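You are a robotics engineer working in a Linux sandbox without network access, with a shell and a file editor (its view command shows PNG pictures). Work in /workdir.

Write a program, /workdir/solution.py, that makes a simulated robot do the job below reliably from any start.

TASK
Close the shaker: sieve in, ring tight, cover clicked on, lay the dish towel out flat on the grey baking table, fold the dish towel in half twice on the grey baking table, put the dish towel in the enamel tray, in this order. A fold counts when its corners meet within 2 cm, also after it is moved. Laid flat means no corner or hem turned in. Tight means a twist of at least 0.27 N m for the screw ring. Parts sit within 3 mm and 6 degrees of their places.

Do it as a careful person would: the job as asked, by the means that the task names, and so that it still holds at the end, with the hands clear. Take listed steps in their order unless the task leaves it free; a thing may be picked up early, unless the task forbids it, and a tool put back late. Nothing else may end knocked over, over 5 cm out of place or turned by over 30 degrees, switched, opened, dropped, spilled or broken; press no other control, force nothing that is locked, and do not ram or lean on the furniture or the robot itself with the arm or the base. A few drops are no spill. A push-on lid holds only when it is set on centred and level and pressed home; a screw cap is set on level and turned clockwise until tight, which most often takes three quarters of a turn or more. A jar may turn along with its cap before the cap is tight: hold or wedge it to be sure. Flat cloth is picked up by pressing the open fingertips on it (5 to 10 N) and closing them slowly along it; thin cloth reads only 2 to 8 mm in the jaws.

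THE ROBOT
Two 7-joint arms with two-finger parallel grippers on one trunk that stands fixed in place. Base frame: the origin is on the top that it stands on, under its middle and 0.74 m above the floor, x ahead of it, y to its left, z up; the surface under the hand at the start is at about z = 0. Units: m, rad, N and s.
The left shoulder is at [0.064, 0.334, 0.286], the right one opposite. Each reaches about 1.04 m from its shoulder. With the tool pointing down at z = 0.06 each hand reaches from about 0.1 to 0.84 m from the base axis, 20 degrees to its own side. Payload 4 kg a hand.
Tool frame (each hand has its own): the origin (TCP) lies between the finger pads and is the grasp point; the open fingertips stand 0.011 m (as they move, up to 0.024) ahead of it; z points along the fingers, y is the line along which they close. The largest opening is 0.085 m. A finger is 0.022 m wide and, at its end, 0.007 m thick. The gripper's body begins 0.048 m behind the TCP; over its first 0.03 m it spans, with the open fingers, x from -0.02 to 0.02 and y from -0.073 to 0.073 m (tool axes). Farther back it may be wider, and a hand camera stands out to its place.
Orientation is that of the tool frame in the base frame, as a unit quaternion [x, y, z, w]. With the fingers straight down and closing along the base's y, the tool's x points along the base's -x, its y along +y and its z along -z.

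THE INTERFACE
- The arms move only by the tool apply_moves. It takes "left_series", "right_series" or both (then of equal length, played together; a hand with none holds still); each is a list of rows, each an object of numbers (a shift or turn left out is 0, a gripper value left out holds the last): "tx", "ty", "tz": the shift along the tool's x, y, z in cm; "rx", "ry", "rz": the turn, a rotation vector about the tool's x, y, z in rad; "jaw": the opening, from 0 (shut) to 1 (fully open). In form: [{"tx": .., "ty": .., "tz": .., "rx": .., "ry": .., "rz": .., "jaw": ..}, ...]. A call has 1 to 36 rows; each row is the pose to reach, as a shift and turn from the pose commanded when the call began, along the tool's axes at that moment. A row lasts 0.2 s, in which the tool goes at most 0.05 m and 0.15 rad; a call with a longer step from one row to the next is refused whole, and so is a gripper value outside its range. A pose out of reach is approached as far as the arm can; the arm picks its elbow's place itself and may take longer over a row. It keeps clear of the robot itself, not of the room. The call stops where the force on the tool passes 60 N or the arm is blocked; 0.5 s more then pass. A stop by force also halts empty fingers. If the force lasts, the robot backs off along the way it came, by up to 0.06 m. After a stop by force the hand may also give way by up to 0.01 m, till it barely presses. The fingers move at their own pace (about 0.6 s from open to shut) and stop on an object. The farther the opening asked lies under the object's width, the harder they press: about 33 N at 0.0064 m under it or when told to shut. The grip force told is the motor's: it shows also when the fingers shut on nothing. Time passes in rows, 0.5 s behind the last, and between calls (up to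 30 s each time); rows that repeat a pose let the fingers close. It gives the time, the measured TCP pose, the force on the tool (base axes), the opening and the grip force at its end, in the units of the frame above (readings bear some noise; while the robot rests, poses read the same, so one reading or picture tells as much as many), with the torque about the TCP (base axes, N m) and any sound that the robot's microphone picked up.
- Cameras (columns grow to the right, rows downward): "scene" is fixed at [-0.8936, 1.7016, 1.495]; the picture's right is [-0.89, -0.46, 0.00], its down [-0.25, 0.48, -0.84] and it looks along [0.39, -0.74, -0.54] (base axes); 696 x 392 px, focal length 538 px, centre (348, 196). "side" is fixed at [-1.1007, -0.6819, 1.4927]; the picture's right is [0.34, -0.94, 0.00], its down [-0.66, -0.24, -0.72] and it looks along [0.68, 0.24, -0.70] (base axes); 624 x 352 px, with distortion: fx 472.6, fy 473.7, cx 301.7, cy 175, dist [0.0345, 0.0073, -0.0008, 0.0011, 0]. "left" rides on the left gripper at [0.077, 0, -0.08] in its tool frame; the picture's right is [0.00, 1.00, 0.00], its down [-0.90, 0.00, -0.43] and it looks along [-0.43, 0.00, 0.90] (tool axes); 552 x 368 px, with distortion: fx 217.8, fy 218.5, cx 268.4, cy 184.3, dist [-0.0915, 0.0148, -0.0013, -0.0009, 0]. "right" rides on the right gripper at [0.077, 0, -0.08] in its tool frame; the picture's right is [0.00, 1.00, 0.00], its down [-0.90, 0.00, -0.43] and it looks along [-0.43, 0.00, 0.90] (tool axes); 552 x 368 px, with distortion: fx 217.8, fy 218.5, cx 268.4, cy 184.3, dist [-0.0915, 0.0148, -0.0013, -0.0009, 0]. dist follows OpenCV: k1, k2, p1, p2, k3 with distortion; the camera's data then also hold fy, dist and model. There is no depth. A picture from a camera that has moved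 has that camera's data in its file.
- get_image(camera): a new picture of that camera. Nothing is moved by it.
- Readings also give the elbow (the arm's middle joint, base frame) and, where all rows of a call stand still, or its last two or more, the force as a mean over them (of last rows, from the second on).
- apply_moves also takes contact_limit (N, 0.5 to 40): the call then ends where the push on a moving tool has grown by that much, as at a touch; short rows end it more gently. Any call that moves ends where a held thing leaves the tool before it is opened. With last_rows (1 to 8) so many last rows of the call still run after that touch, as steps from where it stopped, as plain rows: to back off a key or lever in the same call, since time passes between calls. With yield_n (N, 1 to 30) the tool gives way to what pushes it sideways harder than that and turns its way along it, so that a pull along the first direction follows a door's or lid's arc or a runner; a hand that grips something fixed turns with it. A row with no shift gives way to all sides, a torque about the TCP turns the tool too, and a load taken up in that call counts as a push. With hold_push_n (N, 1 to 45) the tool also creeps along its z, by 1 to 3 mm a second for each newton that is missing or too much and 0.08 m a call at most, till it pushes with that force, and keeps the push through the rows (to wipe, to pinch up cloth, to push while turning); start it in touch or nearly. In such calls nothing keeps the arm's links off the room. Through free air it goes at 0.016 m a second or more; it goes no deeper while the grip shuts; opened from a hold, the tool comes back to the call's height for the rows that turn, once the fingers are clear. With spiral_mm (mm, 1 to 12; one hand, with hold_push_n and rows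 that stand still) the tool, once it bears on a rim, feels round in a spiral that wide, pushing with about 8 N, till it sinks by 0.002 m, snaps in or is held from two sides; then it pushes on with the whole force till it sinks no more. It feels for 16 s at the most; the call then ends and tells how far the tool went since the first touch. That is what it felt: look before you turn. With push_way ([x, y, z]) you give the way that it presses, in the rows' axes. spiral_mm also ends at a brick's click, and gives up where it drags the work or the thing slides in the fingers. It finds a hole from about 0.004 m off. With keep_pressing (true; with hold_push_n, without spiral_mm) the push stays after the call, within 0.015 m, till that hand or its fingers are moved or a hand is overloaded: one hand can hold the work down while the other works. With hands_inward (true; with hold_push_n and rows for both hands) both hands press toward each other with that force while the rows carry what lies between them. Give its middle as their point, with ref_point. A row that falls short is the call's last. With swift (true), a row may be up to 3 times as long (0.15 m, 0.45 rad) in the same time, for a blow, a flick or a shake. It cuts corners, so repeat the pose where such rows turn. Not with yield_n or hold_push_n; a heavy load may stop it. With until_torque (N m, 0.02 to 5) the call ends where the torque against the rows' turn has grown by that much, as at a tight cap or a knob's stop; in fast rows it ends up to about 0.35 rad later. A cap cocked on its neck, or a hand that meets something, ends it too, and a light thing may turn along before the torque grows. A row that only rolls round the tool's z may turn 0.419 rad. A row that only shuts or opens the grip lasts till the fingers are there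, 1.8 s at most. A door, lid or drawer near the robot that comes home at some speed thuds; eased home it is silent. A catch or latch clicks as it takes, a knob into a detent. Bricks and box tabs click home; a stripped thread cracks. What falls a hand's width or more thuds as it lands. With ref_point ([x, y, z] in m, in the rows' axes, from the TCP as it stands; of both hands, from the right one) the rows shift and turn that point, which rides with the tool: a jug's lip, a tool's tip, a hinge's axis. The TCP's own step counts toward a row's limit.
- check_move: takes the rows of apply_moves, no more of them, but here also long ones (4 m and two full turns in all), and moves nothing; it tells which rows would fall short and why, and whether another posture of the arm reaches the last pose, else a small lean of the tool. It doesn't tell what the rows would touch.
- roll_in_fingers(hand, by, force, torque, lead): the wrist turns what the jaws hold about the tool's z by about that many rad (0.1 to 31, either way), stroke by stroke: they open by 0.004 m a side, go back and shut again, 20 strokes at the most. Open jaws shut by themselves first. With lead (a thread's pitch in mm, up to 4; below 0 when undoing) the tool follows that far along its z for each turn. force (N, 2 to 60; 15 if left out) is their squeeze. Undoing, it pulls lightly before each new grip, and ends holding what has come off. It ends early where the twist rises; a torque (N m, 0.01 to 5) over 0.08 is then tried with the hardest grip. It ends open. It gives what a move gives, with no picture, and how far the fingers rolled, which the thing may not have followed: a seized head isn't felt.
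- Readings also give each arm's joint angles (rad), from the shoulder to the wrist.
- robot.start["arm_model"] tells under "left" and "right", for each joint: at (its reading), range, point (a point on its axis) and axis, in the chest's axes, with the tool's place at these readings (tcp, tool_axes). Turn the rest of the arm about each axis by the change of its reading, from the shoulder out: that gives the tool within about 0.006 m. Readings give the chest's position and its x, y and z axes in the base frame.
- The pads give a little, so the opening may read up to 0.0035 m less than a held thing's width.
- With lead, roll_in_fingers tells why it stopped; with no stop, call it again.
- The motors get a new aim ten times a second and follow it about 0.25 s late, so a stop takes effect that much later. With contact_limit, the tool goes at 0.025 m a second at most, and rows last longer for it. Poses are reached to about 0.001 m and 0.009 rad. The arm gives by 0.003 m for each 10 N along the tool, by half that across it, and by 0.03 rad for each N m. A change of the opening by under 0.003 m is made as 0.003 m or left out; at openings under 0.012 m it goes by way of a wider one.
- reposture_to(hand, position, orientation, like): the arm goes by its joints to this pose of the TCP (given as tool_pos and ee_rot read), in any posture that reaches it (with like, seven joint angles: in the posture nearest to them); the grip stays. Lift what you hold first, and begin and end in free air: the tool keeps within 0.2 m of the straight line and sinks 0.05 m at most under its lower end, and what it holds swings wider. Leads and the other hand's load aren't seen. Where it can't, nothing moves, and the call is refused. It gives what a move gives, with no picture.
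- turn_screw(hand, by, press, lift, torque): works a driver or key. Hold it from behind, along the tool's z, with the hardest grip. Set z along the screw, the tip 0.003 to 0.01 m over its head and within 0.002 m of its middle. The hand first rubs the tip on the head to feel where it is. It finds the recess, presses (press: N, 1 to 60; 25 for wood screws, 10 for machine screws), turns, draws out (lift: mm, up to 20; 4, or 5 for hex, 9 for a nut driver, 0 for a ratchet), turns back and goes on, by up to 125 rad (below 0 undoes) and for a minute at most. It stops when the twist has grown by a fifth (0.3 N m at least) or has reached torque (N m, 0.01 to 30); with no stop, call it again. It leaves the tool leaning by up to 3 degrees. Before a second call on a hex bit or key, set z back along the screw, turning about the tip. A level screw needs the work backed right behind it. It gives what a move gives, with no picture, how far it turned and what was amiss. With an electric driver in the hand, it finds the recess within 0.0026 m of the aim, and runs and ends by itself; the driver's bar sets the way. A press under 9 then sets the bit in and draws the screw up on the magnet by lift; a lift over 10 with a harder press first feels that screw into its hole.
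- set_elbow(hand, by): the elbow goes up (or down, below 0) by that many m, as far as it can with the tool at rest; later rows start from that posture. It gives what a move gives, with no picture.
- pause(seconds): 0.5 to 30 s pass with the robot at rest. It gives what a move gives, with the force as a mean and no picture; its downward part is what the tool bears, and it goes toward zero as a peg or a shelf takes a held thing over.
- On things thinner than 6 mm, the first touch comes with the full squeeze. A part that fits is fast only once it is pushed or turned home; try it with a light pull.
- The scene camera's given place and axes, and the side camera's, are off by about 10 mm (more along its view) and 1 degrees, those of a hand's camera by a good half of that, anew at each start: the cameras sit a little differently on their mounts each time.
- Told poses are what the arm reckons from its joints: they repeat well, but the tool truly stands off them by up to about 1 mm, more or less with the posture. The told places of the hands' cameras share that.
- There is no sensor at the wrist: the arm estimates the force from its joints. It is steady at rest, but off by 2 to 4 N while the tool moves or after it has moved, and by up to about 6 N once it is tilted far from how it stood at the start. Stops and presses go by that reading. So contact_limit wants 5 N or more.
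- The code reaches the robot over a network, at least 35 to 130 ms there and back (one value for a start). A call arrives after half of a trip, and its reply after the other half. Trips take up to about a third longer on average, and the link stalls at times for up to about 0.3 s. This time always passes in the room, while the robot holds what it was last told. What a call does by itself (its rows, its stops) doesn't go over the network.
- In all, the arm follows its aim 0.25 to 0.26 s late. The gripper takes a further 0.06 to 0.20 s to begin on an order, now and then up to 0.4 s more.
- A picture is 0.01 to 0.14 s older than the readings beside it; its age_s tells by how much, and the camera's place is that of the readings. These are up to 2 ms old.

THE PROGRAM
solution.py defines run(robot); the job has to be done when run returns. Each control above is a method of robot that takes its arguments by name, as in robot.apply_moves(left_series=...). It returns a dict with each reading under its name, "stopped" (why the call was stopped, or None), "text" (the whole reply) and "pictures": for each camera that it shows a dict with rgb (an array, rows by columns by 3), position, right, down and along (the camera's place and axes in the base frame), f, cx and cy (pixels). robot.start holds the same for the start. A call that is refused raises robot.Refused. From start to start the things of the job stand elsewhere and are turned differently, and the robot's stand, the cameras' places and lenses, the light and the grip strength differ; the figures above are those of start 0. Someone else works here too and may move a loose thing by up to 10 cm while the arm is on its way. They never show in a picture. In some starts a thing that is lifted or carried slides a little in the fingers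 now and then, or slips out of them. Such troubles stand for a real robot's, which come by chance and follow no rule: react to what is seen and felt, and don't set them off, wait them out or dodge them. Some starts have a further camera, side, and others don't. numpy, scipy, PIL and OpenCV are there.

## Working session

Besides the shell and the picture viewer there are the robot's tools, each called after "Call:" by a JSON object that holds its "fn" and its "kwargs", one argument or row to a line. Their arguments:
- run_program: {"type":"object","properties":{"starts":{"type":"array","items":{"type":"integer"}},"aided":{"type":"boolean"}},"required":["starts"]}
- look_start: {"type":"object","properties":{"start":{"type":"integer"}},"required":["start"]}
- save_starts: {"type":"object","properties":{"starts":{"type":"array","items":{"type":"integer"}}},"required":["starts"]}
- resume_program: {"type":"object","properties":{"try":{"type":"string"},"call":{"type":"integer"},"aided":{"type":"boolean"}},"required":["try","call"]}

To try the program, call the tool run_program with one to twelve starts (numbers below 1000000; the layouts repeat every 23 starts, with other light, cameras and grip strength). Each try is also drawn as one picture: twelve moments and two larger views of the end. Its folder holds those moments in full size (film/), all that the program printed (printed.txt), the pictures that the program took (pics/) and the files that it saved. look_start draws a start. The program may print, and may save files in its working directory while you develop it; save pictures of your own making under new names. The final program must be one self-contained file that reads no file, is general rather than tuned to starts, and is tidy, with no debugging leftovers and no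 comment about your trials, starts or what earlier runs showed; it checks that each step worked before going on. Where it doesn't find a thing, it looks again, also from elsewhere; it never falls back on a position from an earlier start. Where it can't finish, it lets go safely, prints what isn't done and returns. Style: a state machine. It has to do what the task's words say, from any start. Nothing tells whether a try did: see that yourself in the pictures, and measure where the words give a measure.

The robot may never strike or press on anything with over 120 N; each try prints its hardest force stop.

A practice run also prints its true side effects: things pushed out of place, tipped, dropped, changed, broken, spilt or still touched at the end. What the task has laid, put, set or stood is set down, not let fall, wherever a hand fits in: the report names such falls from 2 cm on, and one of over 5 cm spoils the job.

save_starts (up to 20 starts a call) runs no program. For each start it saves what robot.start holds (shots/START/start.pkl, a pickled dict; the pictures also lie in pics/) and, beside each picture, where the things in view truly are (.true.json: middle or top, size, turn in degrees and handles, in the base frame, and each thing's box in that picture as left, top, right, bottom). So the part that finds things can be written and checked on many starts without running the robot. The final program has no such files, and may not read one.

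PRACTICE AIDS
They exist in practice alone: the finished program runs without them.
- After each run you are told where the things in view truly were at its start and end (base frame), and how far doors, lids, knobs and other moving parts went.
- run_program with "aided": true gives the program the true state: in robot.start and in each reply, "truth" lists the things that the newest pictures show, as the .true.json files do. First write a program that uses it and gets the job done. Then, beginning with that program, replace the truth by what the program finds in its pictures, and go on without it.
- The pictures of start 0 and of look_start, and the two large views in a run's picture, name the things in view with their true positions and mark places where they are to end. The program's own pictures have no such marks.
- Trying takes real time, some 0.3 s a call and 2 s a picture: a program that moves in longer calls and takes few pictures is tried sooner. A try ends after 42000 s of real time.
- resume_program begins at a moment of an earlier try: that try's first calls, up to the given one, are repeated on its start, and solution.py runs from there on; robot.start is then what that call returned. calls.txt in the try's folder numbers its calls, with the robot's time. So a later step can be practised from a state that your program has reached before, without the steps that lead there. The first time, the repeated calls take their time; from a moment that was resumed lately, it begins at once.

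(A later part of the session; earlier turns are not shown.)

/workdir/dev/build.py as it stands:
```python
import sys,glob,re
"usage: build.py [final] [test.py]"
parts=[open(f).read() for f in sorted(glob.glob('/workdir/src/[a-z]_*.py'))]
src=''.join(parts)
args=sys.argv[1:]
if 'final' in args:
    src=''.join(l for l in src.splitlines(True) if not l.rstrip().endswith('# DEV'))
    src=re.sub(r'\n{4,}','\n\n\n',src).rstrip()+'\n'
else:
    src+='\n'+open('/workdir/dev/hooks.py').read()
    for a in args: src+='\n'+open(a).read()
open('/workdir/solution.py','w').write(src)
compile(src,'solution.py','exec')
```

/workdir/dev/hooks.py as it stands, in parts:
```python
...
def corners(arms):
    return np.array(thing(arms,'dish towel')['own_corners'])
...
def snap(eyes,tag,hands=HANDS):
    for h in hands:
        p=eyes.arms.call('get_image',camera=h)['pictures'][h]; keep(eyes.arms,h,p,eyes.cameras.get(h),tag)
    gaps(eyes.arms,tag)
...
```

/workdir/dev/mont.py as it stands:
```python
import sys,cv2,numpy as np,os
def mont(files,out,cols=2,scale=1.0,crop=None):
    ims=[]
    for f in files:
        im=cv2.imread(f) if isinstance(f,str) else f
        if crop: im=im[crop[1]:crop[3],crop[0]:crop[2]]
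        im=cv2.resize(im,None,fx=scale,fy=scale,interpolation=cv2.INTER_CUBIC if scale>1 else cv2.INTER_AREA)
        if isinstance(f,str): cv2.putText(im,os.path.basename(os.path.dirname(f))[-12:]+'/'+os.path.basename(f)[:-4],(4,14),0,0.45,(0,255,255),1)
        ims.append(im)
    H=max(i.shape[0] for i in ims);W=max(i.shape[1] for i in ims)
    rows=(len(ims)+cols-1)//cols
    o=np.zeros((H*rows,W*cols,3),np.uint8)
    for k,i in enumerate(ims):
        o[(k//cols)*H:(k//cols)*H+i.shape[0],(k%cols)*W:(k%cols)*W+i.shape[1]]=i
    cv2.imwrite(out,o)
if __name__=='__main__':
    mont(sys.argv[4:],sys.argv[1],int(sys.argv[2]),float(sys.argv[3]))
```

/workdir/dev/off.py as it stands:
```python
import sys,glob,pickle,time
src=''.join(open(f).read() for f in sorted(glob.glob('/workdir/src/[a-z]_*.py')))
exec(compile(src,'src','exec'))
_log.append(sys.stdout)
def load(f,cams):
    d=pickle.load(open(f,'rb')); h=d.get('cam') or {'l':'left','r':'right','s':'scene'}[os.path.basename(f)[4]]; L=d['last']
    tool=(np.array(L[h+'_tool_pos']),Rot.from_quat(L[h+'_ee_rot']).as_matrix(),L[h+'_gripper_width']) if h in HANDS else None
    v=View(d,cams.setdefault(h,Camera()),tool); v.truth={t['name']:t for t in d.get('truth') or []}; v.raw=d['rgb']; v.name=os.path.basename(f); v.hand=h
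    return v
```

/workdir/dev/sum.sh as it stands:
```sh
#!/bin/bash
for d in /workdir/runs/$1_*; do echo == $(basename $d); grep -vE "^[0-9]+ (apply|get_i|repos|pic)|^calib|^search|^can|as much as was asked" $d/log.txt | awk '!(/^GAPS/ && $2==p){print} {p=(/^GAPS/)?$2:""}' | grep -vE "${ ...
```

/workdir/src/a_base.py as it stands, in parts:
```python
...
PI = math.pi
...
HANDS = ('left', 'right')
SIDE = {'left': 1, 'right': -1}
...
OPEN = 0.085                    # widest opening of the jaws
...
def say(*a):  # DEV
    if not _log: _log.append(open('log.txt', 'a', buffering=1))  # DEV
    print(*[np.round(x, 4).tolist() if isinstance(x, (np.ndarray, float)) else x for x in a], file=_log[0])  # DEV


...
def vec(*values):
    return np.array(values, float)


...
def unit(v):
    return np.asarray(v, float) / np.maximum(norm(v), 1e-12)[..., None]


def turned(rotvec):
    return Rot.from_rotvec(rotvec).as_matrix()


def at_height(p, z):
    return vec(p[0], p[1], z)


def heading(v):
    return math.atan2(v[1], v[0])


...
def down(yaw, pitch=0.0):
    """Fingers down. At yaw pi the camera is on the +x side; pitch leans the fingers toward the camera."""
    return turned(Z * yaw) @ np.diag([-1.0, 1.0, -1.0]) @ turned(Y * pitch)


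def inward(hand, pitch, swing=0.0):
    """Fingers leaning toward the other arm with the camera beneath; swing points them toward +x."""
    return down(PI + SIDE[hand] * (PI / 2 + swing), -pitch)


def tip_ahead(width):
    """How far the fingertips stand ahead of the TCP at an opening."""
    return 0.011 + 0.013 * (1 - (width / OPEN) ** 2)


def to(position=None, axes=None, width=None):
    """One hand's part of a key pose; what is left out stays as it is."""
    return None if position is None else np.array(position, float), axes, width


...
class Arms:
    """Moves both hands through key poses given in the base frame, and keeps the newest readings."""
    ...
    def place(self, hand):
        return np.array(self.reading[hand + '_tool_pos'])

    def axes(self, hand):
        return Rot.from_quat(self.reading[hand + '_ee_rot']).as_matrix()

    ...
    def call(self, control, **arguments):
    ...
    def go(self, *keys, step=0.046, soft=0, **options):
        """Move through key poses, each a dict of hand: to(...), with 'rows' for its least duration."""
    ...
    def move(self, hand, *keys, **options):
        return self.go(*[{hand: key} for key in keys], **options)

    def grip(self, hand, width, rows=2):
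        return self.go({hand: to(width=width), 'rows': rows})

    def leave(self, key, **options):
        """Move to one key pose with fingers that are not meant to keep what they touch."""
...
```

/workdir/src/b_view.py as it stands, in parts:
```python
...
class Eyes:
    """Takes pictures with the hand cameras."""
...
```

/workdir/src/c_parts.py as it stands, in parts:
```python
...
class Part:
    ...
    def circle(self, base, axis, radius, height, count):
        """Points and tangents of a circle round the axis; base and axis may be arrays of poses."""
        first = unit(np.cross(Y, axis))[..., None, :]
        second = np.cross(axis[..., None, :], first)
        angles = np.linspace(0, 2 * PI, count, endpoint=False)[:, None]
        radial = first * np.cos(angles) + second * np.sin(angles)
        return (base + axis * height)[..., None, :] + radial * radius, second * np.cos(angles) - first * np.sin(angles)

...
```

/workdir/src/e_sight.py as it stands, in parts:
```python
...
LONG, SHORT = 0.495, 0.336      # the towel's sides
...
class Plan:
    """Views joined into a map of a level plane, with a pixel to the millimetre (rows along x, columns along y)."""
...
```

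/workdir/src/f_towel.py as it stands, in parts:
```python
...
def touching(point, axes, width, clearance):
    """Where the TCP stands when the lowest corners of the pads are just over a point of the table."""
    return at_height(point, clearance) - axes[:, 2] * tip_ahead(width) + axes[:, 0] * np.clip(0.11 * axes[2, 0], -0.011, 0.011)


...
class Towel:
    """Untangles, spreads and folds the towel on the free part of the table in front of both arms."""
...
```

```bash
cd /workdir && cat runs/018_start0/log.txt | cut -c1-200 | grep -v "pic p0..r" | head -20;  for r in 013 014 015 016 017 020; do echo == $r; grep -a -n "grip2\|b.raw" runs/${r}_start0/solution.py | tail -3 | cut -c1-220; grep -a " raw " runs/${r}_start0/log.txt | cut -c1-200; done; python3 dev/mont.py /tmp/m.png 4 0.9 runs/018_start0/p0*{shut1,top1,shut2,top2}.png
```

```text
1 pic p001s {'top_z': 0.013, 'own_corners': [[0.627, -0.261, 0.001], [0.637, 0.233, 0.001], [0.301, 0.244, 0.001], [0.291, -0.233, 0.013]], 'lies_open': 1.0}
2 go t=104.6(22) r [0.29, -0.25, 0.12] F[-0.5, -0.3, -0.9] w0.0000 g24
4 go t=109.3(12) l [0.618, -0.019, 0.022] F[-1.6, 1.1, 0.0] w0.0600 g1 r [0.306, -0.003, 0.023] F[-0.8, 0.3, 1.5] w0.0600 g0
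5 raw t=115.0(40) l [0.619, -0.02, 0.027] F[-1.1, 1.6, 7.2] w0.0019 g33 r [0.307, -0.002, 0.027] F[0.5, -0.5, 8.3] w0.0024 g33
6 pic p006lshut1 {'top_z': 0.016, 'own_corners': [[0.63, -0.237, 0.001], [0.635, 0.193, 0.001], [0.291, 0.208, 0.001], [0.285, -0.226, 0.008]], 'lies_open': 0.88}
8 go t=120.1(44) l [0.622, 0.157, 0.286] F[-0.4, -0.2, 1.0] w0.0016 g33 r [0.621, -0.155, 0.285] F[-0.7, 1.0, -0.3] w0.0024 g32
9 pic p009lapex1 {'top_z': 0.27, 'own_corners': [[0.602, 0.163, 0.027], [0.6, 0.149, 0.033], [0.624, -0.192, 0.046], [0.646, -0.168, 0.048]], 'lies_open': 0.12}
11 go t=123.2(30) l [0.33, 0.156, 0.035] F[1.2, 1.2, 1.9] w0.0016 g33 r [0.33, -0.158, 0.036] F[-1.4, 0.8, -0.2] w0.0024 g33
12 pic p012lend1 {'top_z': 0.026, 'own_corners': [[0.54, 0.178, 0.001], [0.509, 0.146, 0.001], [0.54, -0.181, 0.001], [0.545, -0.16, 0.008]], 'lies_open': 0.5}
14 go t=124.7(10) l [0.331, 0.156, 0.035] F[0.5, 0.9, 0.8] w0.0296 g0 r [0.33, -0.158, 0.036] F[-1.6, 0.7, -0.3] w0.0304 g0
15 go t=127.0(7) l [0.428, 0.121, 0.201] F[-0.3, 0.6, 0.8] w0.0851 g0 r [0.4, -0.14, 0.2] F[0.0, 1.1, 0.3] w0.0848 g0
16 pic p016ltop1 {'top_z': 0.025, 'own_corners': [[0.539, 0.178, 0.001], [0.508, 0.146, 0.001], [0.54, -0.181, 0.001], [0.545, -0.16, 0.008]], 'lies_open': 0.5}
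GAPS fold1 {'01': [31, 32], '32': [5, 21], '03': [-6, 338], '12': [-32, 327], '02': [-1, 359], '13': [-37, 306]}
18 go t=129.8(9) l [0.503, -0.007, 0.022] F[0.3, -0.6, 1.2] w0.0704 g0 r [0.308, -0.017, 0.023] F[-1.6, 0.0, 0.7] w0.0701 g0
19 raw t=133.3(25) l [0.505, -0.007, 0.028] F[0.5, -1.0, 1.6] w0.0184 g0 r [0.309, -0.017, 0.026] F[-1.4, 1.1, 1.8] w0.0192 g0
    | stopped in row 8 (right hand): the held thing left the tool; the commanded pose is now the measured one
20 pic p020lshut2 {'top_z': 0.026, 'own_corners': [[0.561, 0.148, 0.001], [0.523, 0.124, 0.001], [0.551, -0.158, 0.001], [0.555, -0.136, 0.008]], 'lies_open': 0.47}
22 go t=137.8(40) l [0.271, 0.018, 0.211] F[0.5, -0.6, -0.5] w0.0080 g29 r [0.269, -0.178, 0.209] F[-1.3, -0.1, 0.2] w0.0000 g24
23 pic p023lapex2 {'top_z': 0.209, 'own_corners': [[0.307, 0.07, 0.041], [0.31, 0.049, 0.042], [0.299, 0.052, 0.029], [0.31, 0.052, 0.059]], 'lies_open': 0.11}
25 go t=139.7(17) l [0.191, 0.017, 0.202] F[0.1, -0.1, 0.6] w0.0080 g30 r [0.19, -0.178, 0.2] F[-2.2, 0.5, 0.2] w0.0000 g24
== 013
122:        b.raw(**{h+'_series':[{}]*2+[{'jaw':w/0.085*(1-i/n)} for i in range(1,n+1)] for h in S},hold_push_n=push)
133:        b.raw(**{h+'_series':[{}]*2+[{'jaw':0.2},{'jaw':0}] for h in P},hold_push_n=7); snap('shut')
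150:    b.raw(**{h+'_series':[{}]*2+[{'jaw':0.15},{'jaw':0}] for h in G},hold_push_n=7); snap('shut')
4 raw t=112.5(68) l [0.616, 0.216, 0.026] F[-0.3, -1.9, 7.1] w0.0016 g2 r [0.615, -0.237, 0.026] F[-0.8, 1.8, 7.2] w0.0024 g7
== 014
133:        b.raw(**{h+'_series':[{}]*2+[{'jaw':0.2},{'jaw':0}] for h in P},hold_push_n=7); snap('shut')
149:    b.raw(**{h+'_series':[{}]*2+[{'jaw':0.35},{'jaw':0.25},{'jaw':0.15}] for h in G},hold_push_n=7); snap('near')
150:    b.raw(**{h+'_series':[{'jaw':0}] for h in G}); snap('shut')
3 raw t=107.3(32) l [0.623, 0.204, 0.027] F[-0.7, -2.1, 7.6] w0.0099 g2 r [0.615, -0.231, 0.027] F[-0.3, 1.5, 7.7] w0.0112 g1
6 raw t=112.9(71) l [0.623, 0.204, 0.027] F[-0.9, -2.6, 7.9] w0.0029 g9 r [0.614, -0.23, 0.026] F[0.4, 3.3, 7.5] w0.0019 g12
== 015
133:        b.raw(**{h+'_series':[{}]*2+[{'jaw':0.2},{'jaw':0}] for h in P},hold_push_n=7); snap('shut')
148:    b.raw(**{h+'_series':[{}]*2+[{'jaw':0.35},{'jaw':0.25},{'jaw':0.15},{'jaw':0}] for h in G},hold_push_n=7); snap('shut')
158:    b.raw(right_series=[{}]*2+[{'jaw':0.35},{'jaw':0.25},{'jaw':0.15},{'jaw':0}],hold_push_n=8); snap('shut')
3 raw t=109.3(78) l [0.469, 0.216, 0.027] F[0.5, -0.7, 7.5] w0.0032 g14 r [0.46, -0.22, 0.027] F[-1.3, -0.1, 8.2] w0.0024 g12
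17 raw t=128.9(73) r [0.433, -0.001, 0.026] F[-0.2, -1.4, 7.9] w0.0035 g8
== 016
122:        b.raw(**{h+'_series':[{}]*2+[{'jaw':w/0.085*(1-i/n)} for i in range(1,n+1)] for h in S},hold_push_n=push)
133:        b.raw(**{h+'_series':[{}]*2+[{'jaw':0.2},{'jaw':0}] for h in P},hold_push_n=7); snap('shut')
147:    b.raw(**{h+'_series':[{}]*3+[{'jaw':j} for j in (0.75,0.65,0.55,0.45,0.35,0.25,0.15,0)] for h in G},hold_push_n=9); snap('shut')
3 raw t=130.7(113) l [0.492, -0.003, 0.028] F[-0.3, -0.6, 10.0] w0.0048 g7 r [0.37, -0.002, 0.028] F[1.3, -1.3, 10.7] w0.0035 g33
== 017
122:        b.raw(**{h+'_series':[{}]*2+[{'jaw':w/0.085*(1-i/n)} for i in range(1,n+1)] for h in S},hold_push_n=push)
133:        b.raw(**{h+'_series':[{}]*2+[{'jaw':0.2},{'jaw':0}] for h in P},hold_push_n=7); snap('shut')
153:    b.raw(**{h+'_series':[{}]*3+[{'jaw':j} for j in (0.55,0.45,0.35,0.25,0.15,0)] for h in G},hold_push_n=9); snap('shut')
14 raw t=171.7(81) l [0.306, 0.082, 0.03] F[0.9, -0.8, 9.3] w0.0064 g17 r [0.304, -0.062, 0.028] F[-2.4, 0.8, 9.1] w0.0072 g15
== 020
146:    def grip2(b,G,R,w,push=9,z=0.003,via=None):
154:        b.raw(**{h+'_series':[{}]*3+[{'jaw':float(j)} for j in js] for h in G},hold_push_n=push)
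162:        b.say(name); r=b.raw(right_series=rows)
1 raw t=128.4(14) r [0.435, -0.002, 0.028] F[1.3, 0.2, 11.3] w0.0120 g30
2 raw t=129.5(16) r [0.435, -0.003, 0.029] F[3.5, -0.1, 3.7] w0.0115 g28
3 raw t=130.9(26) r [0.435, -0.004, 0.029] F[2.4, 0.4, 2.9] w0.0115 g29
4 raw t=132.2(15) r [0.434, -0.003, 0.029] F[2.8, 0.1, 3.6] w0.0115 g29
5 raw t=133.4(25) r [0.434, -0.003, 0.029] F[2.3, 1.8, 4.3] w0.0115 g28
6 raw t=140.7(113) r [0.435, -0.002, 0.029] F[-0.6, 1.3, 1.6] w0.0125 g31
```

View /tmp/m.png

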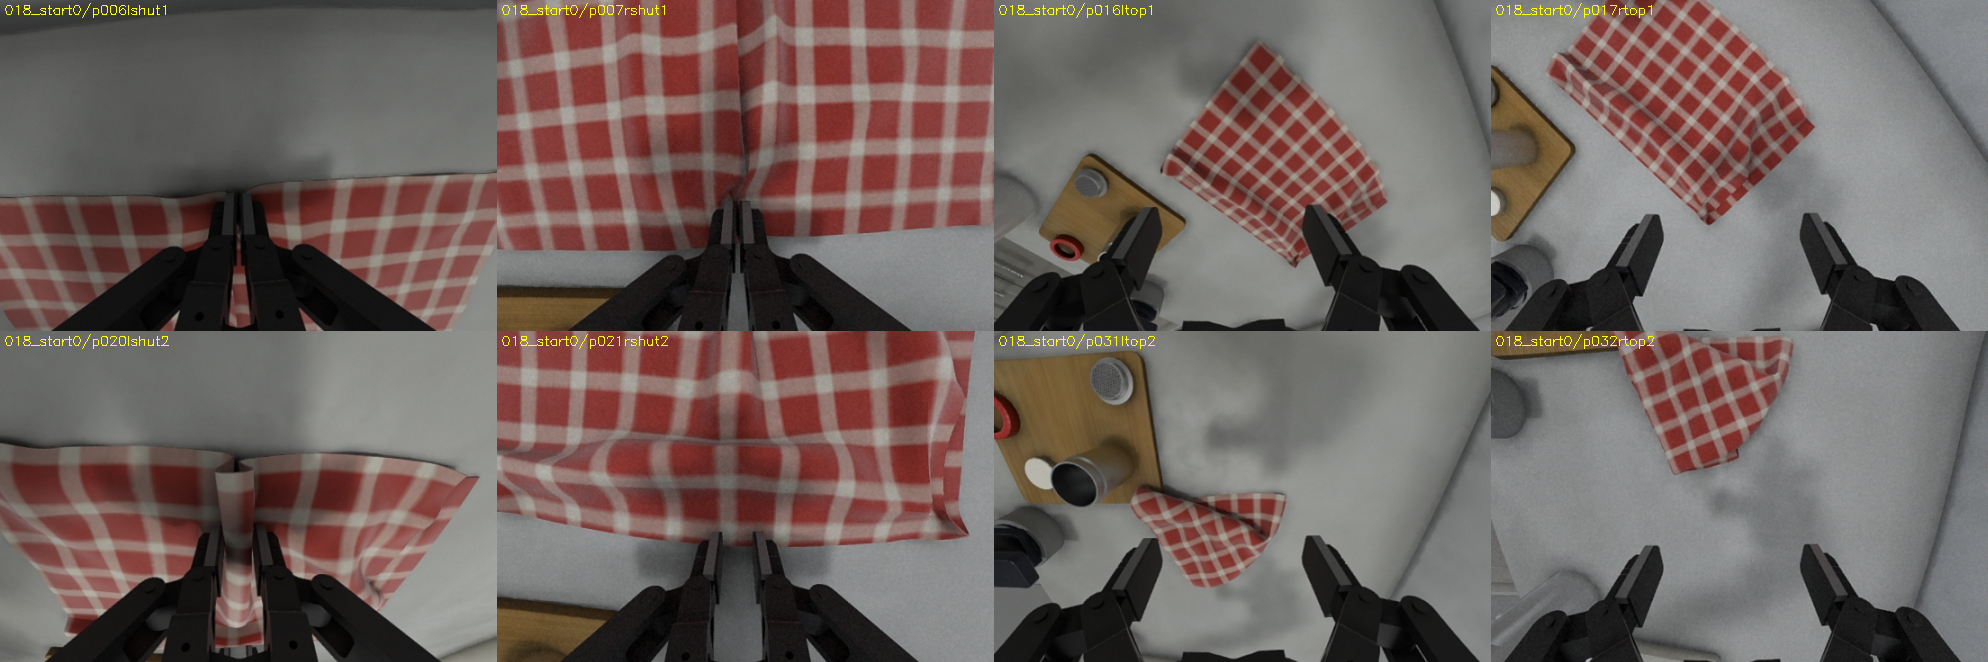

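```bash
cd /workdir && ls runs/009_start0/*.png | tail -8; cat > /tmp/a.py <<'E'
exec(open('/workdir/dev/t_tips.py').read().split("if __name__")[0])
fs=sorted(glob.glob('/workdir/runs/009_start0/p*[lr]*.pkl'))[-2:]; print(fs)
cams={}; vs=[load(f,cams) for f in fs]
t=vs[0].truth['dish towel']; print(t)
p=Plan(vs,(0.47,0),(0.22,0.3))
im=cv2.applyColorMap(np.clip((p.dye+0.2)*200,0,255).astype(np.uint8),cv2.COLORMAP_TURBO)
c=np.array(t['own_corners'])
for q in list(c)+[(c[0]+c[1])/2,(c[1]+c[2])/2,(c[0]+c[2])/2]:
    q=((q-p.origin)*1000).astype(int); cv2.circle(im,(int(q[1]),int(q[0])),2,(255,0,255),-1)
cv2.imwrite('/tmp/m.png',cv2.resize(im[::-1,::-1],None,fx=2,fy=2))
E
python3 /tmp/a.py
```

```text
runs/009_start0/p004llaid.png
runs/009_start0/p005rlaid.png
runs/009_start0/p007lopen.png
runs/009_start0/p008ropen.png
runs/009_start0/p010lfree.png
runs/009_start0/p011rfree.png
runs/009_start0/p013rtop.png
runs/009_start0/p014ltop.png
['/workdir/runs/009_start0/p013rtop.pkl', '/workdir/runs/009_start0/p014ltop.pkl']
{'name': 'dish towel', 'centre': [0.464, -0.007, 0.001], 'corners': [[0.291, -0.233, 0.013], [0.627, -0.261, 0.001], [0.637, 0.233, 0.001], [0.301, 0.244, 0.001]], 'top_z': 0.013, 'own_corners': [[0.627, -0.261, 0.001], [0.637, 0.233, 0.001], [0.301, 0.244, 0.001], [0.291, -0.233, 0.013]], 'lies_open': 1.0}
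```

View /tmp/m.png

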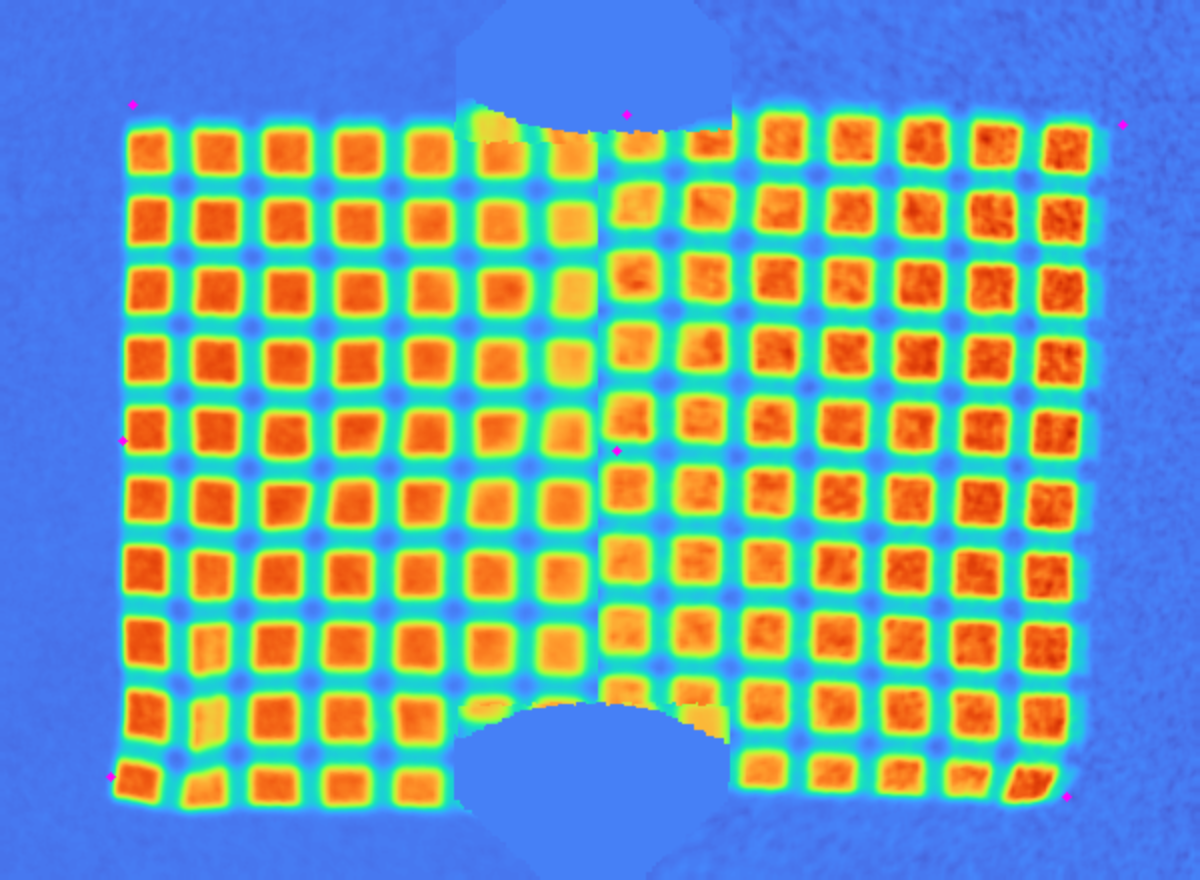

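```bash
cd /workdir && cat >> dev/hooks.py <<'E'
def peek(eyes,hand='left'):
    eyes.arms.call('get_image',camera=hand); return corners(eyes.arms)
def mm(v): return np.round(np.array(v)*1000).astype(int).tolist()
E
cat > dev/t.py <<'E'
def run(robot):
    arms=Arms(robot); eyes=Eyes(arms); towel=Towel(arms,eyes)
    c=peek(eyes); c[:,2]=0; c[3]=c[0]+c[2]-c[1]
    far,near=(c[0]+c[1])/2,(c[2]+c[3])/2; u=unit(far-near); v=np.cross(Z,u); a=heading(u); w=0.046
    spots={'right':(far-u*0.02,down(a+PI,0.2)),'left':(near+u*0.008,down(a+PI,0.2))}
    goals={h:touching(p,ax,w,0.003) for h,(p,ax) in spots.items()}
    arms.go({'left':to((0.38,0.15,0.15),spots['left'][1],w),'right':to((0.56,-0.15,0.15),spots['right'][1],w)},{h:to(goals[h]+Z*0.05) for h in HANDS},{h:to(goals[h]) for h in HANDS})
    snap(eyes,'before'); c0=corners(arms)
    def report(tag):
        c=peek(eyes); d=(c-c0)@v
        say('INTAKE',tag,'far',mm([d[0],-d[1]]),'near',mm([d[3],-d[2]]),'hand off',mm([(arms.place('right')-far)@v,(arms.place('left')-near)@v]),'roll',[round(arms.axes(h)[2,1],4) for h in ('right','left')],'mom',arms.reading['right_moment'],arms.reading['left_moment'])
    report('down')
    arms.call('apply_moves',**{h+'_series':[{}]*2 for h in HANDS},hold_push_n=7); report('pressed')
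    for x in (0.036,0.026,0.016,0):
        arms.call('apply_moves',**{h+'_series':[{'jaw':x/OPEN}] for h in HANDS},hold_push_n=7); report(x)
    snap(eyes,'after')
    arms.go({h:to(arms.place(h)+Z*0.01) for h in HANDS}); report('up1')
    arms.go({h:to(at_height(arms.place(h),0.29)-X*0.03) for h in HANDS}); snap(eyes,'apex')
E
python3 dev/build.py dev/t.py
```

```text
(no output)
```

Call:
{"fn": "resume_program", "kwargs": {
  "try": "009_start0",
  "call": 69,
  "aided": true
}}

```text
start 0: the program ran to its end; ended at 119 s after 22 calls; force stops 0; side effects: dish towel is still touched; picture: runs/036_start0/film.png
truly, at the start (base frame, m): sieve top middle [0.218, 0.227, 0.022], turned -108.0 degrees; screw ring middle [0.04, 0.197, 0.02], turned 28.0 degrees; dust cover middle [0.08, 0.115, 0.019], turned -90.0 degrees; dish towel middle [0.241, -0.214, 0.027], its own corners [[0.339, -0.291, 0.001], [0.203, -0.223, 0.001], [0.115, -0.237, 0.003], [0.339, -0.244, 0.043]], 16% lying open; grey baking table top [0.33, -0.23, 0.0], turned 90.0 degrees; towel tray top [0.156, -0.574, 0.004], turned -103.0 degrees; enamel tray middle [0.156, -0.574, 0.014], turned -103.0 degrees
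truly, at the end (base frame, m): sieve top middle [0.218, 0.227, 0.022], turned -108.0 degrees; screw ring middle [0.04, 0.197, 0.02], turned 28.0 degrees; dust cover middle [0.08, 0.115, 0.019], turned -90.0 degrees; dish towel middle [0.436, -0.01, 0.152], its own corners [[0.61, -0.011, 0.034], [0.601, -0.006, 0.038], [0.262, -0.001, 0.032], [0.277, -0.026, 0.044]], 6% lying open; grey baking table top [0.33, -0.23, 0.0], turned 90.0 degrees; towel tray top [0.156, -0.574, 0.004], turned -103.0 degrees; shaker can middle [0.195, 0.125, 0.055], turned -90.0 degrees; small drying board middle [0.135, 0.16, 0.006], turned -90.0 degrees
```

```bash
cd /workdir; grep -av " pic " runs/036*/log.txt | cut -c1-220
```

```text
2 apply t=104.6(10) l [0.3117, -0.0049, 0.0252] F[-0.1, 0.6, 2.1] w0.0461 r [0.6192, -0.0126, 0.0258] F[-0.7, 0.0, 0.3] w0.0464
GAPS before (627 -261 1) (637 233 1) (301 244 1) (291 -233 13) 01:494 32:477 03:337 12:336 02:601 13:580 1.0
INTAKE down far [0, 0] near [0, 0] hand off [1, -1] roll [np.float64(0.0005), np.float64(-0.0024)] mom [-0.01, 0.07, 0.14] [-0.06, 0.21, 0.18]
6 apply t=105.7(7) l [0.3122, -0.0047, 0.0249] F[-0.5, 1.0, 6.5] w0.0464 r [0.6204, -0.0135, 0.0244] F[-2.2, 0.1, 6.1] w0.0464
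INTAKE pressed far [0, 0] near [0, 0] hand off [0, -1] roll [np.float64(-0.0015), np.float64(-0.0006)] mom [-0.05, 0.09, 0.11] [-0.18, 0.36, 0.13]
8 apply t=106.9(7) l [0.3127, -0.0055, 0.0263] F[-0.8, -0.5, 6.2] w0.0339 r [0.6213, -0.013, 0.0258] F[-0.2, 0.5, 8.1] w0.0347
INTAKE 0.036 far [4, 5] near [-1, 4] hand off [1, -2] roll [np.float64(-0.0015), np.float64(0.0014)] mom [-0.13, 0.14, 0.11] [-0.12, 0.12, -0.02]
10 apply t=108.2(7) l [0.3127, -0.0053, 0.0272] F[0.5, 0.3, 5.9] w0.0221 r [0.6215, -0.0132, 0.0267] F[-0.3, -0.2, 8.0] w0.0253
INTAKE 0.026 far [13, 12] near [4, 10] hand off [0, -2] roll [np.float64(-0.0037), np.float64(0.0034)] mom [-0.22, 0.13, 0.1] [-0.15, 0.02, -0.07]
12 apply t=109.7(11) l [0.313, -0.0058, 0.0274] F[0.0, -0.3, 5.7] w0.0120 r [0.621, -0.0129, 0.0269] F[-0.8, 0.9, 8.1] w0.0152
INTAKE 0.016 far [15, 16] near [8, 16] hand off [1, -2] roll [np.float64(-0.0017), np.float64(0.0054)] mom [-0.1, 0.17, 0.07] [-0.08, 0.01, -0.15]
14 apply t=115.3(55) l [0.3128, -0.0052, 0.027] F[-0.9, 1.0, 6.8] w0.0024 r [0.621, -0.0132, 0.0268] F[-0.6, 0.6, 7.5] w0.0029
INTAKE 0 far [19, 21] near [10, 20] hand off [0, -2] roll [np.float64(-0.0057), np.float64(0.0032)] mom [-0.15, 0.05, 0.02] [-0.08, 0.0, -0.12]
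GAPS after (635 -242 1) (639 212 1) (298 224 1) (298 -223 12) 01:454 32:447 03:337 12:341 02:575 13:552 0.92
18 apply t=116.2(7) l [0.3121, -0.0033, 0.0337] F[-0.3, 0.8, 0.3] w0.0024 r [0.6186, -0.0135, 0.0318] F[-0.4, 0.5, 1.3] w0.0029
INTAKE up1 far [19, 21] near [11, 20] hand off [0, 0] roll [np.float64(0.0005), np.float64(-0.0008)] mom [-0.02, 0.12, 0.01] [-0.16, 0.04, -0.11]
20 apply t=118.4(18) l [0.2806, -0.0043, 0.2899] F[-0.3, 1.0, 0.6] w0.0024 r [0.5894, -0.0142, 0.2907] F[-1.3, 1.2, 1.3] w0.0029
GAPS apex (610 -10 34) (601 -7 38) (262 0 32) (277 -25 44) 01:10 32:31 03:333 12:339 02:348 13:324 0.06
```

```bash
cd /workdir && cat > dev/t.py <<'E'
def run(robot):
    arms=Arms(robot); eyes=Eyes(arms); towel=Towel(arms,eyes)
    c=peek(eyes); c[:,2]=0; k=c[0]+c[2]-c[1]; o=unit([-1,-1,0]); ax=down(PI-0.3,-0.2)
    look=to(k+vec(0.03,0.0,0.06),down(PI+0.2,-0.3),OPEN)
    arms.go({'right':to(look[0]+Z*0.05,look[1],OPEN)},{'right':look}); snap(eyes,'c0',['right'])
    for z in (0.0045,0.002):
        arms.go({'right':to(touching(k-o*0.06,ax,0,0.04),ax,0),'rows':4},{'right':to(touching(k-o*0.05,ax,0,z)),'rows':4})
        arms.go({'right':to(touching(k+o*0.025,ax,0,z))},step=0.015)
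        arms.leave({'right':to(arms.place('right')+Z*0.04)}); arms.go({'right':look}); snap(eyes,'c1',['right'])
E
python3 dev/build.py dev/t.py
```

```text
(no output)
```

Call:
{"fn": "resume_program", "kwargs": {
  "try": "009_start0",
  "call": 69,
  "aided": true
}}

```text
start 0: the program ran to its end; ended at 119 s after 13 calls; force stops 0; side effects: none; picture: runs/037_start0/film.png
truly, at the start (base frame, m): sieve top middle [0.218, 0.227, 0.022], turned -108.0 degrees; screw ring middle [0.04, 0.197, 0.02], turned 28.0 degrees; dust cover middle [0.08, 0.115, 0.019], turned -90.0 degrees; dish towel middle [0.241, -0.214, 0.027], its own corners [[0.339, -0.291, 0.001], [0.203, -0.223, 0.001], [0.115, -0.237, 0.003], [0.339, -0.244, 0.043]], 16% lying open; grey baking table top [0.33, -0.23, 0.0], turned 90.0 degrees; towel tray top [0.156, -0.574, 0.004], turned -103.0 degrees; enamel tray middle [0.156, -0.574, 0.014], turned -103.0 degrees
truly, at the end (base frame, m): sieve top middle [0.218, 0.227, 0.022], turned -108.0 degrees; screw ring middle [0.04, 0.197, 0.02], turned 28.0 degrees; dust cover middle [0.08, 0.115, 0.019], turned -90.0 degrees; dish towel middle [0.464, -0.007, 0.001], its own corners [[0.627, -0.261, 0.001], [0.637, 0.233, 0.001], [0.301, 0.244, 0.001], [0.287, -0.236, 0.01]], 100% lying open; grey baking table top [0.33, -0.23, 0.0], turned 90.0 degrees; towel tray top [0.156, -0.574, 0.004], turned -103.0 degrees; shaker can middle [0.195, 0.125, 0.055], turned -90.0 degrees; enamel tray middle [0.156, -0.574, 0.014], turned -103.0 degrees; small drying board middle [0.135, 0.16, 0.006], turned -90.0 degrees
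```

```bash
cd /workdir; grep -av " pic " runs/037*/log.txt | cut -c1-220; python3 dev/mont.py /tmp/m.png 3 1.2 runs/037_start0/p*c[01].png
```

```text
2 apply t=104.0(8) r [0.3208, -0.2507, 0.0592] F[-0.4, 0.2, 0.4] w0.0851
GAPS c0 (627 -261 1) (637 233 1) (301 244 1) (291 -233 13) 01:494 32:477 03:337 12:336 02:601 13:580 1.0
4 apply t=106.7(6) r [0.3214, -0.2125, 0.031] F[0.8, 0.8, 1.7] w0.0000
5 apply t=108.8(8) r [0.2675, -0.2658, 0.0307] F[0.3, 0.4, 1.2] w0.0000
6 apply t=109.5(1) r [0.2673, -0.2661, 0.07] F[-0.9, 0.1, 1.3] w0.0000
7 apply t=111.4(2) r [0.321, -0.2493, 0.0594] F[-0.9, -0.3, 0.7] w0.0851
GAPS c1 (627 -261 1) (637 233 1) (301 244 1) (289 -234 12) 01:494 32:478 03:339 12:336 02:601 13:582 1.0
9 apply t=114.0(10) r [0.3206, -0.213, 0.028] F[-0.5, 0.1, 0.9] w0.0000
10 apply t=116.0(9) r [0.2678, -0.266, 0.0278] F[0.1, -0.5, 0.2] w0.0000
11 apply t=116.7(2) r [0.2678, -0.2664, 0.0685] F[-0.3, 0.1, -0.1] w0.0000
12 apply t=118.5(3) r [0.3211, -0.2495, 0.0596] F[-1.6, 1.1, 1.1] w0.0851
GAPS c1 (627 -261 1) (637 233 1) (301 244 1) (287 -236 10) 01:494 32:480 03:341 12:336 02:601 13:585 1.0
```

View /tmp/m.png

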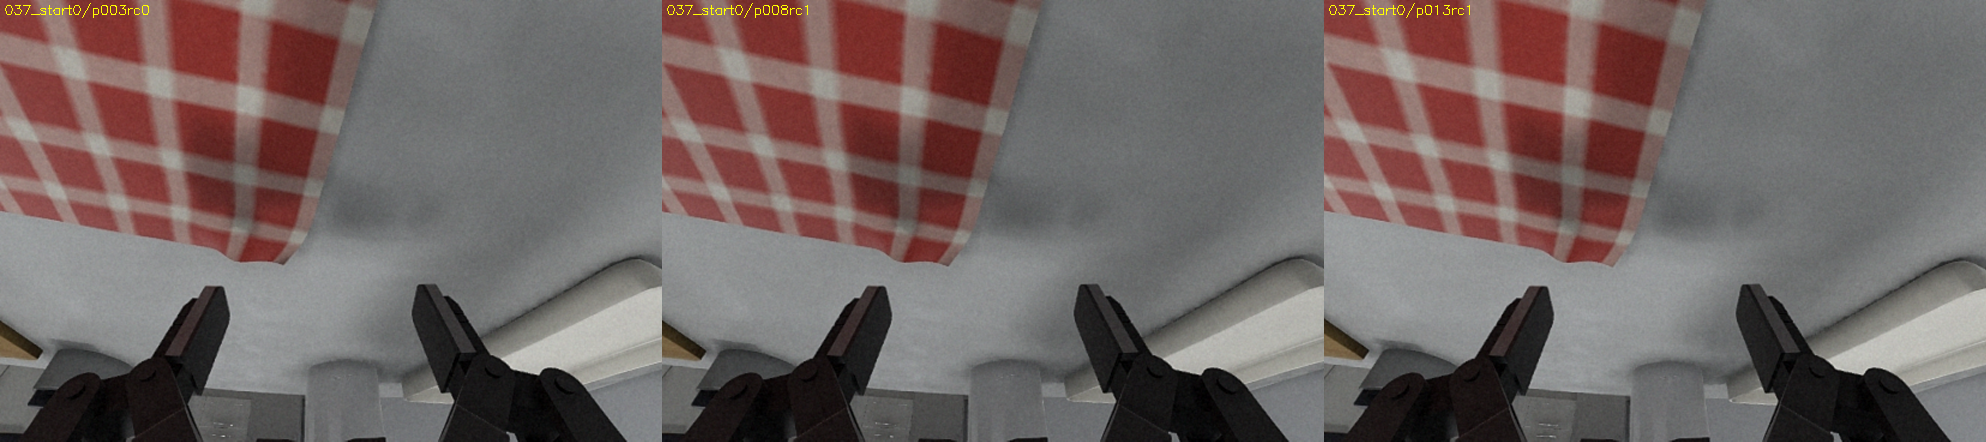

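```bash
cd /workdir && dev/sum.sh 034 | grep -a "==\|GAPS\|tail" | cut -c1-150; ls runs/034*/*map.png
```

```text
== 034_start3
GAPS survey (432 -310 14) (526 -9 1) (458 19 13) (495 -114 26) 01:315 32:138 03:206 12:74 02:330 13:112 0.28
tail [0.442, 0.045, 0.0] 1.7758 length 0.4166
GAPS shut (433 -309 14) (527 -9 1) (465 28 2) (494 -114 25) 01:314 32:146 03:204 12:72 02:338 13:112 0.28
GAPS survey (485 -116 1) (499 121 5) (469 374 2) (517 70 1) 01:237 32:307 03:188 12:254 02:490 13:54 0.32
tail [0.486, -0.107, 0.0] 1.6766 length 0.4747
GAPS shut (487 -98 1) (500 121 6) (470 374 2) (517 70 1) 01:219 32:307 03:170 12:254 02:472 13:53 0.32
GAPS taut (601 -276 370) (614 14 302) (616 289 377) (611 -42 163) 01:298 32:394 03:312 12:285 02:565 13:149 0.15
GAPS laid (317 -274 6) (391 19 2) (335 289 6) (528 -40 11) 01:302 32:381 03:315 12:275 02:563 13:149 0.4
GAPS open (263 -221 1) (398 44 2) (346 280 4) (528 -26 11) 01:297 32:356 03:329 12:241 02:507 13:147 0.41
GAPS swept (268 -206 1) (391 64 2) (303 316 4) (525 -4 11) 01:296 32:389 03:327 12:266 02:523 13:150 0.42
GAPS survey (268 -206 1) (391 65 2) (307 315 8) (525 -4 11) 01:297 32:386 03:327 12:263 02:522 13:150 0.42
== 034_start6
GAPS survey (416 -309 5) (441 -116 2) (524 -21 1) (467 -348 35) 01:194 32:333 03:70 12:126 02:307 13:235 0.29
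tail [0.487, 0.006, 0.0] 2.0061 length 0.3768
GAPS shut (415 -310 6) (442 -110 2) (521 -12 1) (467 -348 35) 01:201 32:342 03:70 12:125 02:316 13:241 0.27
GAPS survey (507 -121 13) (384 249 2) (459 342 1) (521 57 1) 01:390 32:291 03:178 12:119 02:465 13:235 0.32
tail [0.505, -0.11, 0.0] 1.6788 length 0.4787
GAPS shut (505 -101 1) (384 249 2) (459 342 1) (521 57 1) 01:370 32:291 03:158 12:119 02:445 13:235 0.32
GAPS taut (600 -274 368) (563 161 232) (539 272 299) (616 -81 111) 01:457 32:407 03:321 12:131 02:553 13:275 0.16
GAPS laid (318 -272 5) (362 155 1) (294 281 1) (567 -83 1) 01:429 32:455 03:312 12:143 02:553 13:314 0.54
GAPS open (291 -271 1) (359 146 1) (299 270 1) (567 -83 1) 01:422 32:443 03:333 12:137 02:541 13:309 0.6
GAPS swept (291 -271 1) (358 146 1) (294 270 1) (567 -83 1) 01:422 32:446 03:333 12:139 02:541 13:310 0.6
GAPS survey (291 -271 1) (358 146 1) (294 270 1) (567 -83 1) 01:422 32:446 03:333 12:139 02:541 13:310 0.6
GAPS shut (287 -258 1) (361 154 1) (298 276 1) (555 -82 5) 01:418 32:440 03:320 12:137 02:534 13:305 0.62
GAPS taut (605 -155 75) (589 239 191) (636 227 279) (599 -238 372) 01:411 32:475 03:308 12:100 02:434 13:510 0.12
GAPS laid (618 -151 10) (440 230 1) (402 229 10) (318 -234 11) 01:420 32:470 03:311 12:39 02:437 13:479 0.65
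GAPS open (618 -151 10) (440 230 1) (408 224 12) (288 -218 3) 01:420 32:458 03:336 12:34 02:429 13:473 0.66
GAPS swept (604 -119 10) (412 258 1) (380 256 7) (275 -190 3) 01:423 32:458 03:336 12:32 02:436 13:468 0.67
GAPS survey (603 -119 10) (413 259 1) (386 264 8) (272 -186 3) 01:423 32:464 03:337 12:28 02:440 13:466 0.68
runs/034_start3/p012map.png
runs/034_start3/p021map.png
runs/034_start3/p040map.png
runs/034_start6/p012map.png
runs/034_start6/p021map.png
runs/034_start6/p040map.png
runs/034_start6/p060map.png
```

```bash
cd /workdir && python3 - <<'E'
import json
d=json.load(open('shots/0/pics/000_scene.true.json')); d=d if isinstance(d,list) else d['things']
print([t for t in d if 'tray' in t['name']])
E
cat > dev/t.py <<'E'
def pinch(arms,eyes,spots,w,push,clearance,before=(),tag=''):
    goals={h:touching(p,ax,w,clearance) for h,(p,ax) in spots.items()}
    arms.go(*before,{h:to(goals[h]+Z*0.05,spots[h][1],w) for h in spots},{h:to(goals[h]) for h in spots})
    snap(eyes,'before'+tag,list(spots))
    rows=[{}]*2+[{'jaw':float(x/OPEN)} for x in np.arange(w-0.01,0.012,-0.01)]+[{'jaw':0}]
    arms.call('apply_moves',**{h+'_series':rows for h in spots},hold_push_n=push)
    snap(eyes,'after'+tag,list(spots))
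def fold(arms,eyes,length,start,turn,way,tag):
    held={h:(arms.place(h)+arms.axes(h)[:,2]*tip_ahead(0),arms.axes(h)) for h in HANDS}; mid=at_height(sum(p for p,_ in held.values())/2,0); R=turned(Z*turn)
    def both(p,z,R=R):
        return {h:to(at_height(p+R@(q-mid),z)-(R@ax)[:,2]*tip_ahead(0),R@ax) for h,(q,ax) in held.items()}
    arms.go(both(mid,length*0.8,np.eye(3)),both(start,length+0.012),soft=3); snap(eyes,'apex'+tag)
    T=length+0.07
    arms.go(*[both(start+way*s,z) for s,z in ((0.075,length-0.033),(0.145,length-0.083),(T-0.038,0.04),(T,0.012))],soft=3); snap(eyes,'end'+tag,['right'])
    arms.go({**{h:to(width=0.035) for h in HANDS},'rows':2})
    arms.leave(both(start+way*(T+0.015),0.07))
    return start+way*T
def run(robot):
    arms=Arms(robot); eyes=Eyes(arms); towel=Towel(arms,eyes)
    c=peek(eyes); c[:,2]=0; c[3]=c[0]+c[2]-c[1]
    far,near=(c[0]+c[1])/2,(c[2]+c[3])/2; u=unit(far-near); v=np.cross(Z,u); a=heading(u); w=0.046; bias=0.003
    spots={'right':(far-u*0.026+v*bias,down(a+PI,0.2)),'left':(near+u*0.016+v*bias,down(a+PI,0))}
    pinch(arms,eyes,spots,w,10,0.003,[{'left':to((0.38,0.15,0.15),spots['left'][1],w),'right':to((0.56,-0.15,0.15),spots['right'][1],w)}],'1')
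    end=fold(arms,eyes,LONG/2,vec(0.445,0.08,0),-a,-Y,'1')
    arms.leave({h:to((0.47,-0.12+0.13*SIDE[h],0.2),inward(h,0),OPEN) for h in HANDS}); snap(eyes,'top1')
    c=corners(arms); c[:,2]=0
    u=unit(c[1]-c[2]); v=np.cross(Z,u); mid=(c[1]+c[2])/2; hem=mid+v*min(0,(c[0]-c[1])@v); crease=mid-v*((mid-end)@v+0.008); a=heading(u); bias=-0.004
    spots={'left':(hem-v*0.016+u*bias,down(a+1.5*PI)),'right':(crease+v*0.018+u*bias,down(a+0.5*PI))}
    pinch(arms,eyes,spots,0.066,10,0.006,(),'2')
    fold(arms,eyes,SHORT/2,vec(0.29,-0.12,0),-a,X,'2')
    p=at_height(arms.place('right'),0)-X*0.015; ax=arms.axes('right')
    arms.leave({'left':to((0.44,0.1,0.2),inward('left',0),OPEN),'right':to((0.44,-0.2,0.16),inward('right',0),OPEN)}); snap(eyes,'top2')
    pinch(arms,eyes,{'right':(p-X*0.01,ax)},0.05,8,0.012,(),'3')
    centre=vec(0.156,-0.574,0); yaw=math.radians(-13); R=turned(Z*yaw); E=centre-R@vec(0.106,0.078,0); d=R@unit(vec(0.23,0.162,0)); T=turned(Z*(yaw-PI/2))
    arms.move('right',to(at_height(arms.place('right'),0.06)+vec(0.01,-0.02,0)),to(at_height(E+d*0.44,0.07),turned(Z*(yaw-PI/2)*0.5)@ax),to(at_height(E+d*0.25,0.078),turned(Z*(yaw-PI/2)*0.85)@ax),to(at_height(E+d*0.03,0.07),T@ax),to(at_height(E,0.04)),soft=3); snap(eyes,'tray',['right'])
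    arms.grip('right',0.035); arms.leave({'right':to(at_height(E,0.1))}); arms.leave({'right':to(at_height(centre,0.22),None,OPEN)}); snap(eyes,'top3',['right'])
E
python3 dev/build.py dev/t.py
```

```text
[{'name': 'towel tray', 'top': [0.156, -0.574, 0.004], 'size': [0.244, 0.304], 'yaw': -103.0}, {'name': 'enamel tray', 'centre': [0.156, -0.574, 0.014], 'size': [0.25, 0.31, 0.028], 'yaw': -103.0, 'tilt': 0, 'foot_top_z': [0.0, 0.028], 'box': [341, 165, 412, 202]}]
```

Call:
{"fn": "resume_program", "kwargs": {
  "try": "009_start0",
  "call": 69,
  "aided": true
}}

```text
start 0: the program ran to its end; ended at 155 s after 43 calls; force stops 0; side effects: none; picture: runs/038_start0/film.png
truly, at the start (base frame, m): sieve top middle [0.218, 0.227, 0.022], turned -108.0 degrees; screw ring middle [0.04, 0.197, 0.02], turned 28.0 degrees; dust cover middle [0.08, 0.115, 0.019], turned -90.0 degrees; dish towel middle [0.241, -0.214, 0.027], its own corners [[0.339, -0.291, 0.001], [0.203, -0.223, 0.001], [0.115, -0.237, 0.003], [0.339, -0.244, 0.043]], 16% lying open; grey baking table top [0.33, -0.23, 0.0], turned 90.0 degrees; towel tray top [0.156, -0.574, 0.004], turned -103.0 degrees; enamel tray middle [0.156, -0.574, 0.014], turned -103.0 degrees
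truly, at the end (base frame, m): sieve top middle [0.218, 0.227, 0.022], turned -108.0 degrees; screw ring middle [0.04, 0.197, 0.02], turned 28.0 degrees; dust cover middle [0.08, 0.115, 0.019], turned -90.0 degrees; dish towel middle [0.13, -0.567, 0.013], its own corners [[0.192, -0.424, 0.014], [0.304, -0.58, 0.006], [0.28, -0.57, 0.007], [0.151, -0.422, 0.017]], 34% lying open; grey baking table top [0.33, -0.23, 0.0], turned 90.0 degrees; towel tray top [0.156, -0.574, 0.004], turned -103.0 degrees; enamel tray middle [0.156, -0.574, 0.014], turned -103.0 degrees; shaker can middle [0.195, 0.125, 0.055], turned -90.0 degrees; small drying board middle [0.135, 0.16, 0.006], turned -90.0 degrees
```

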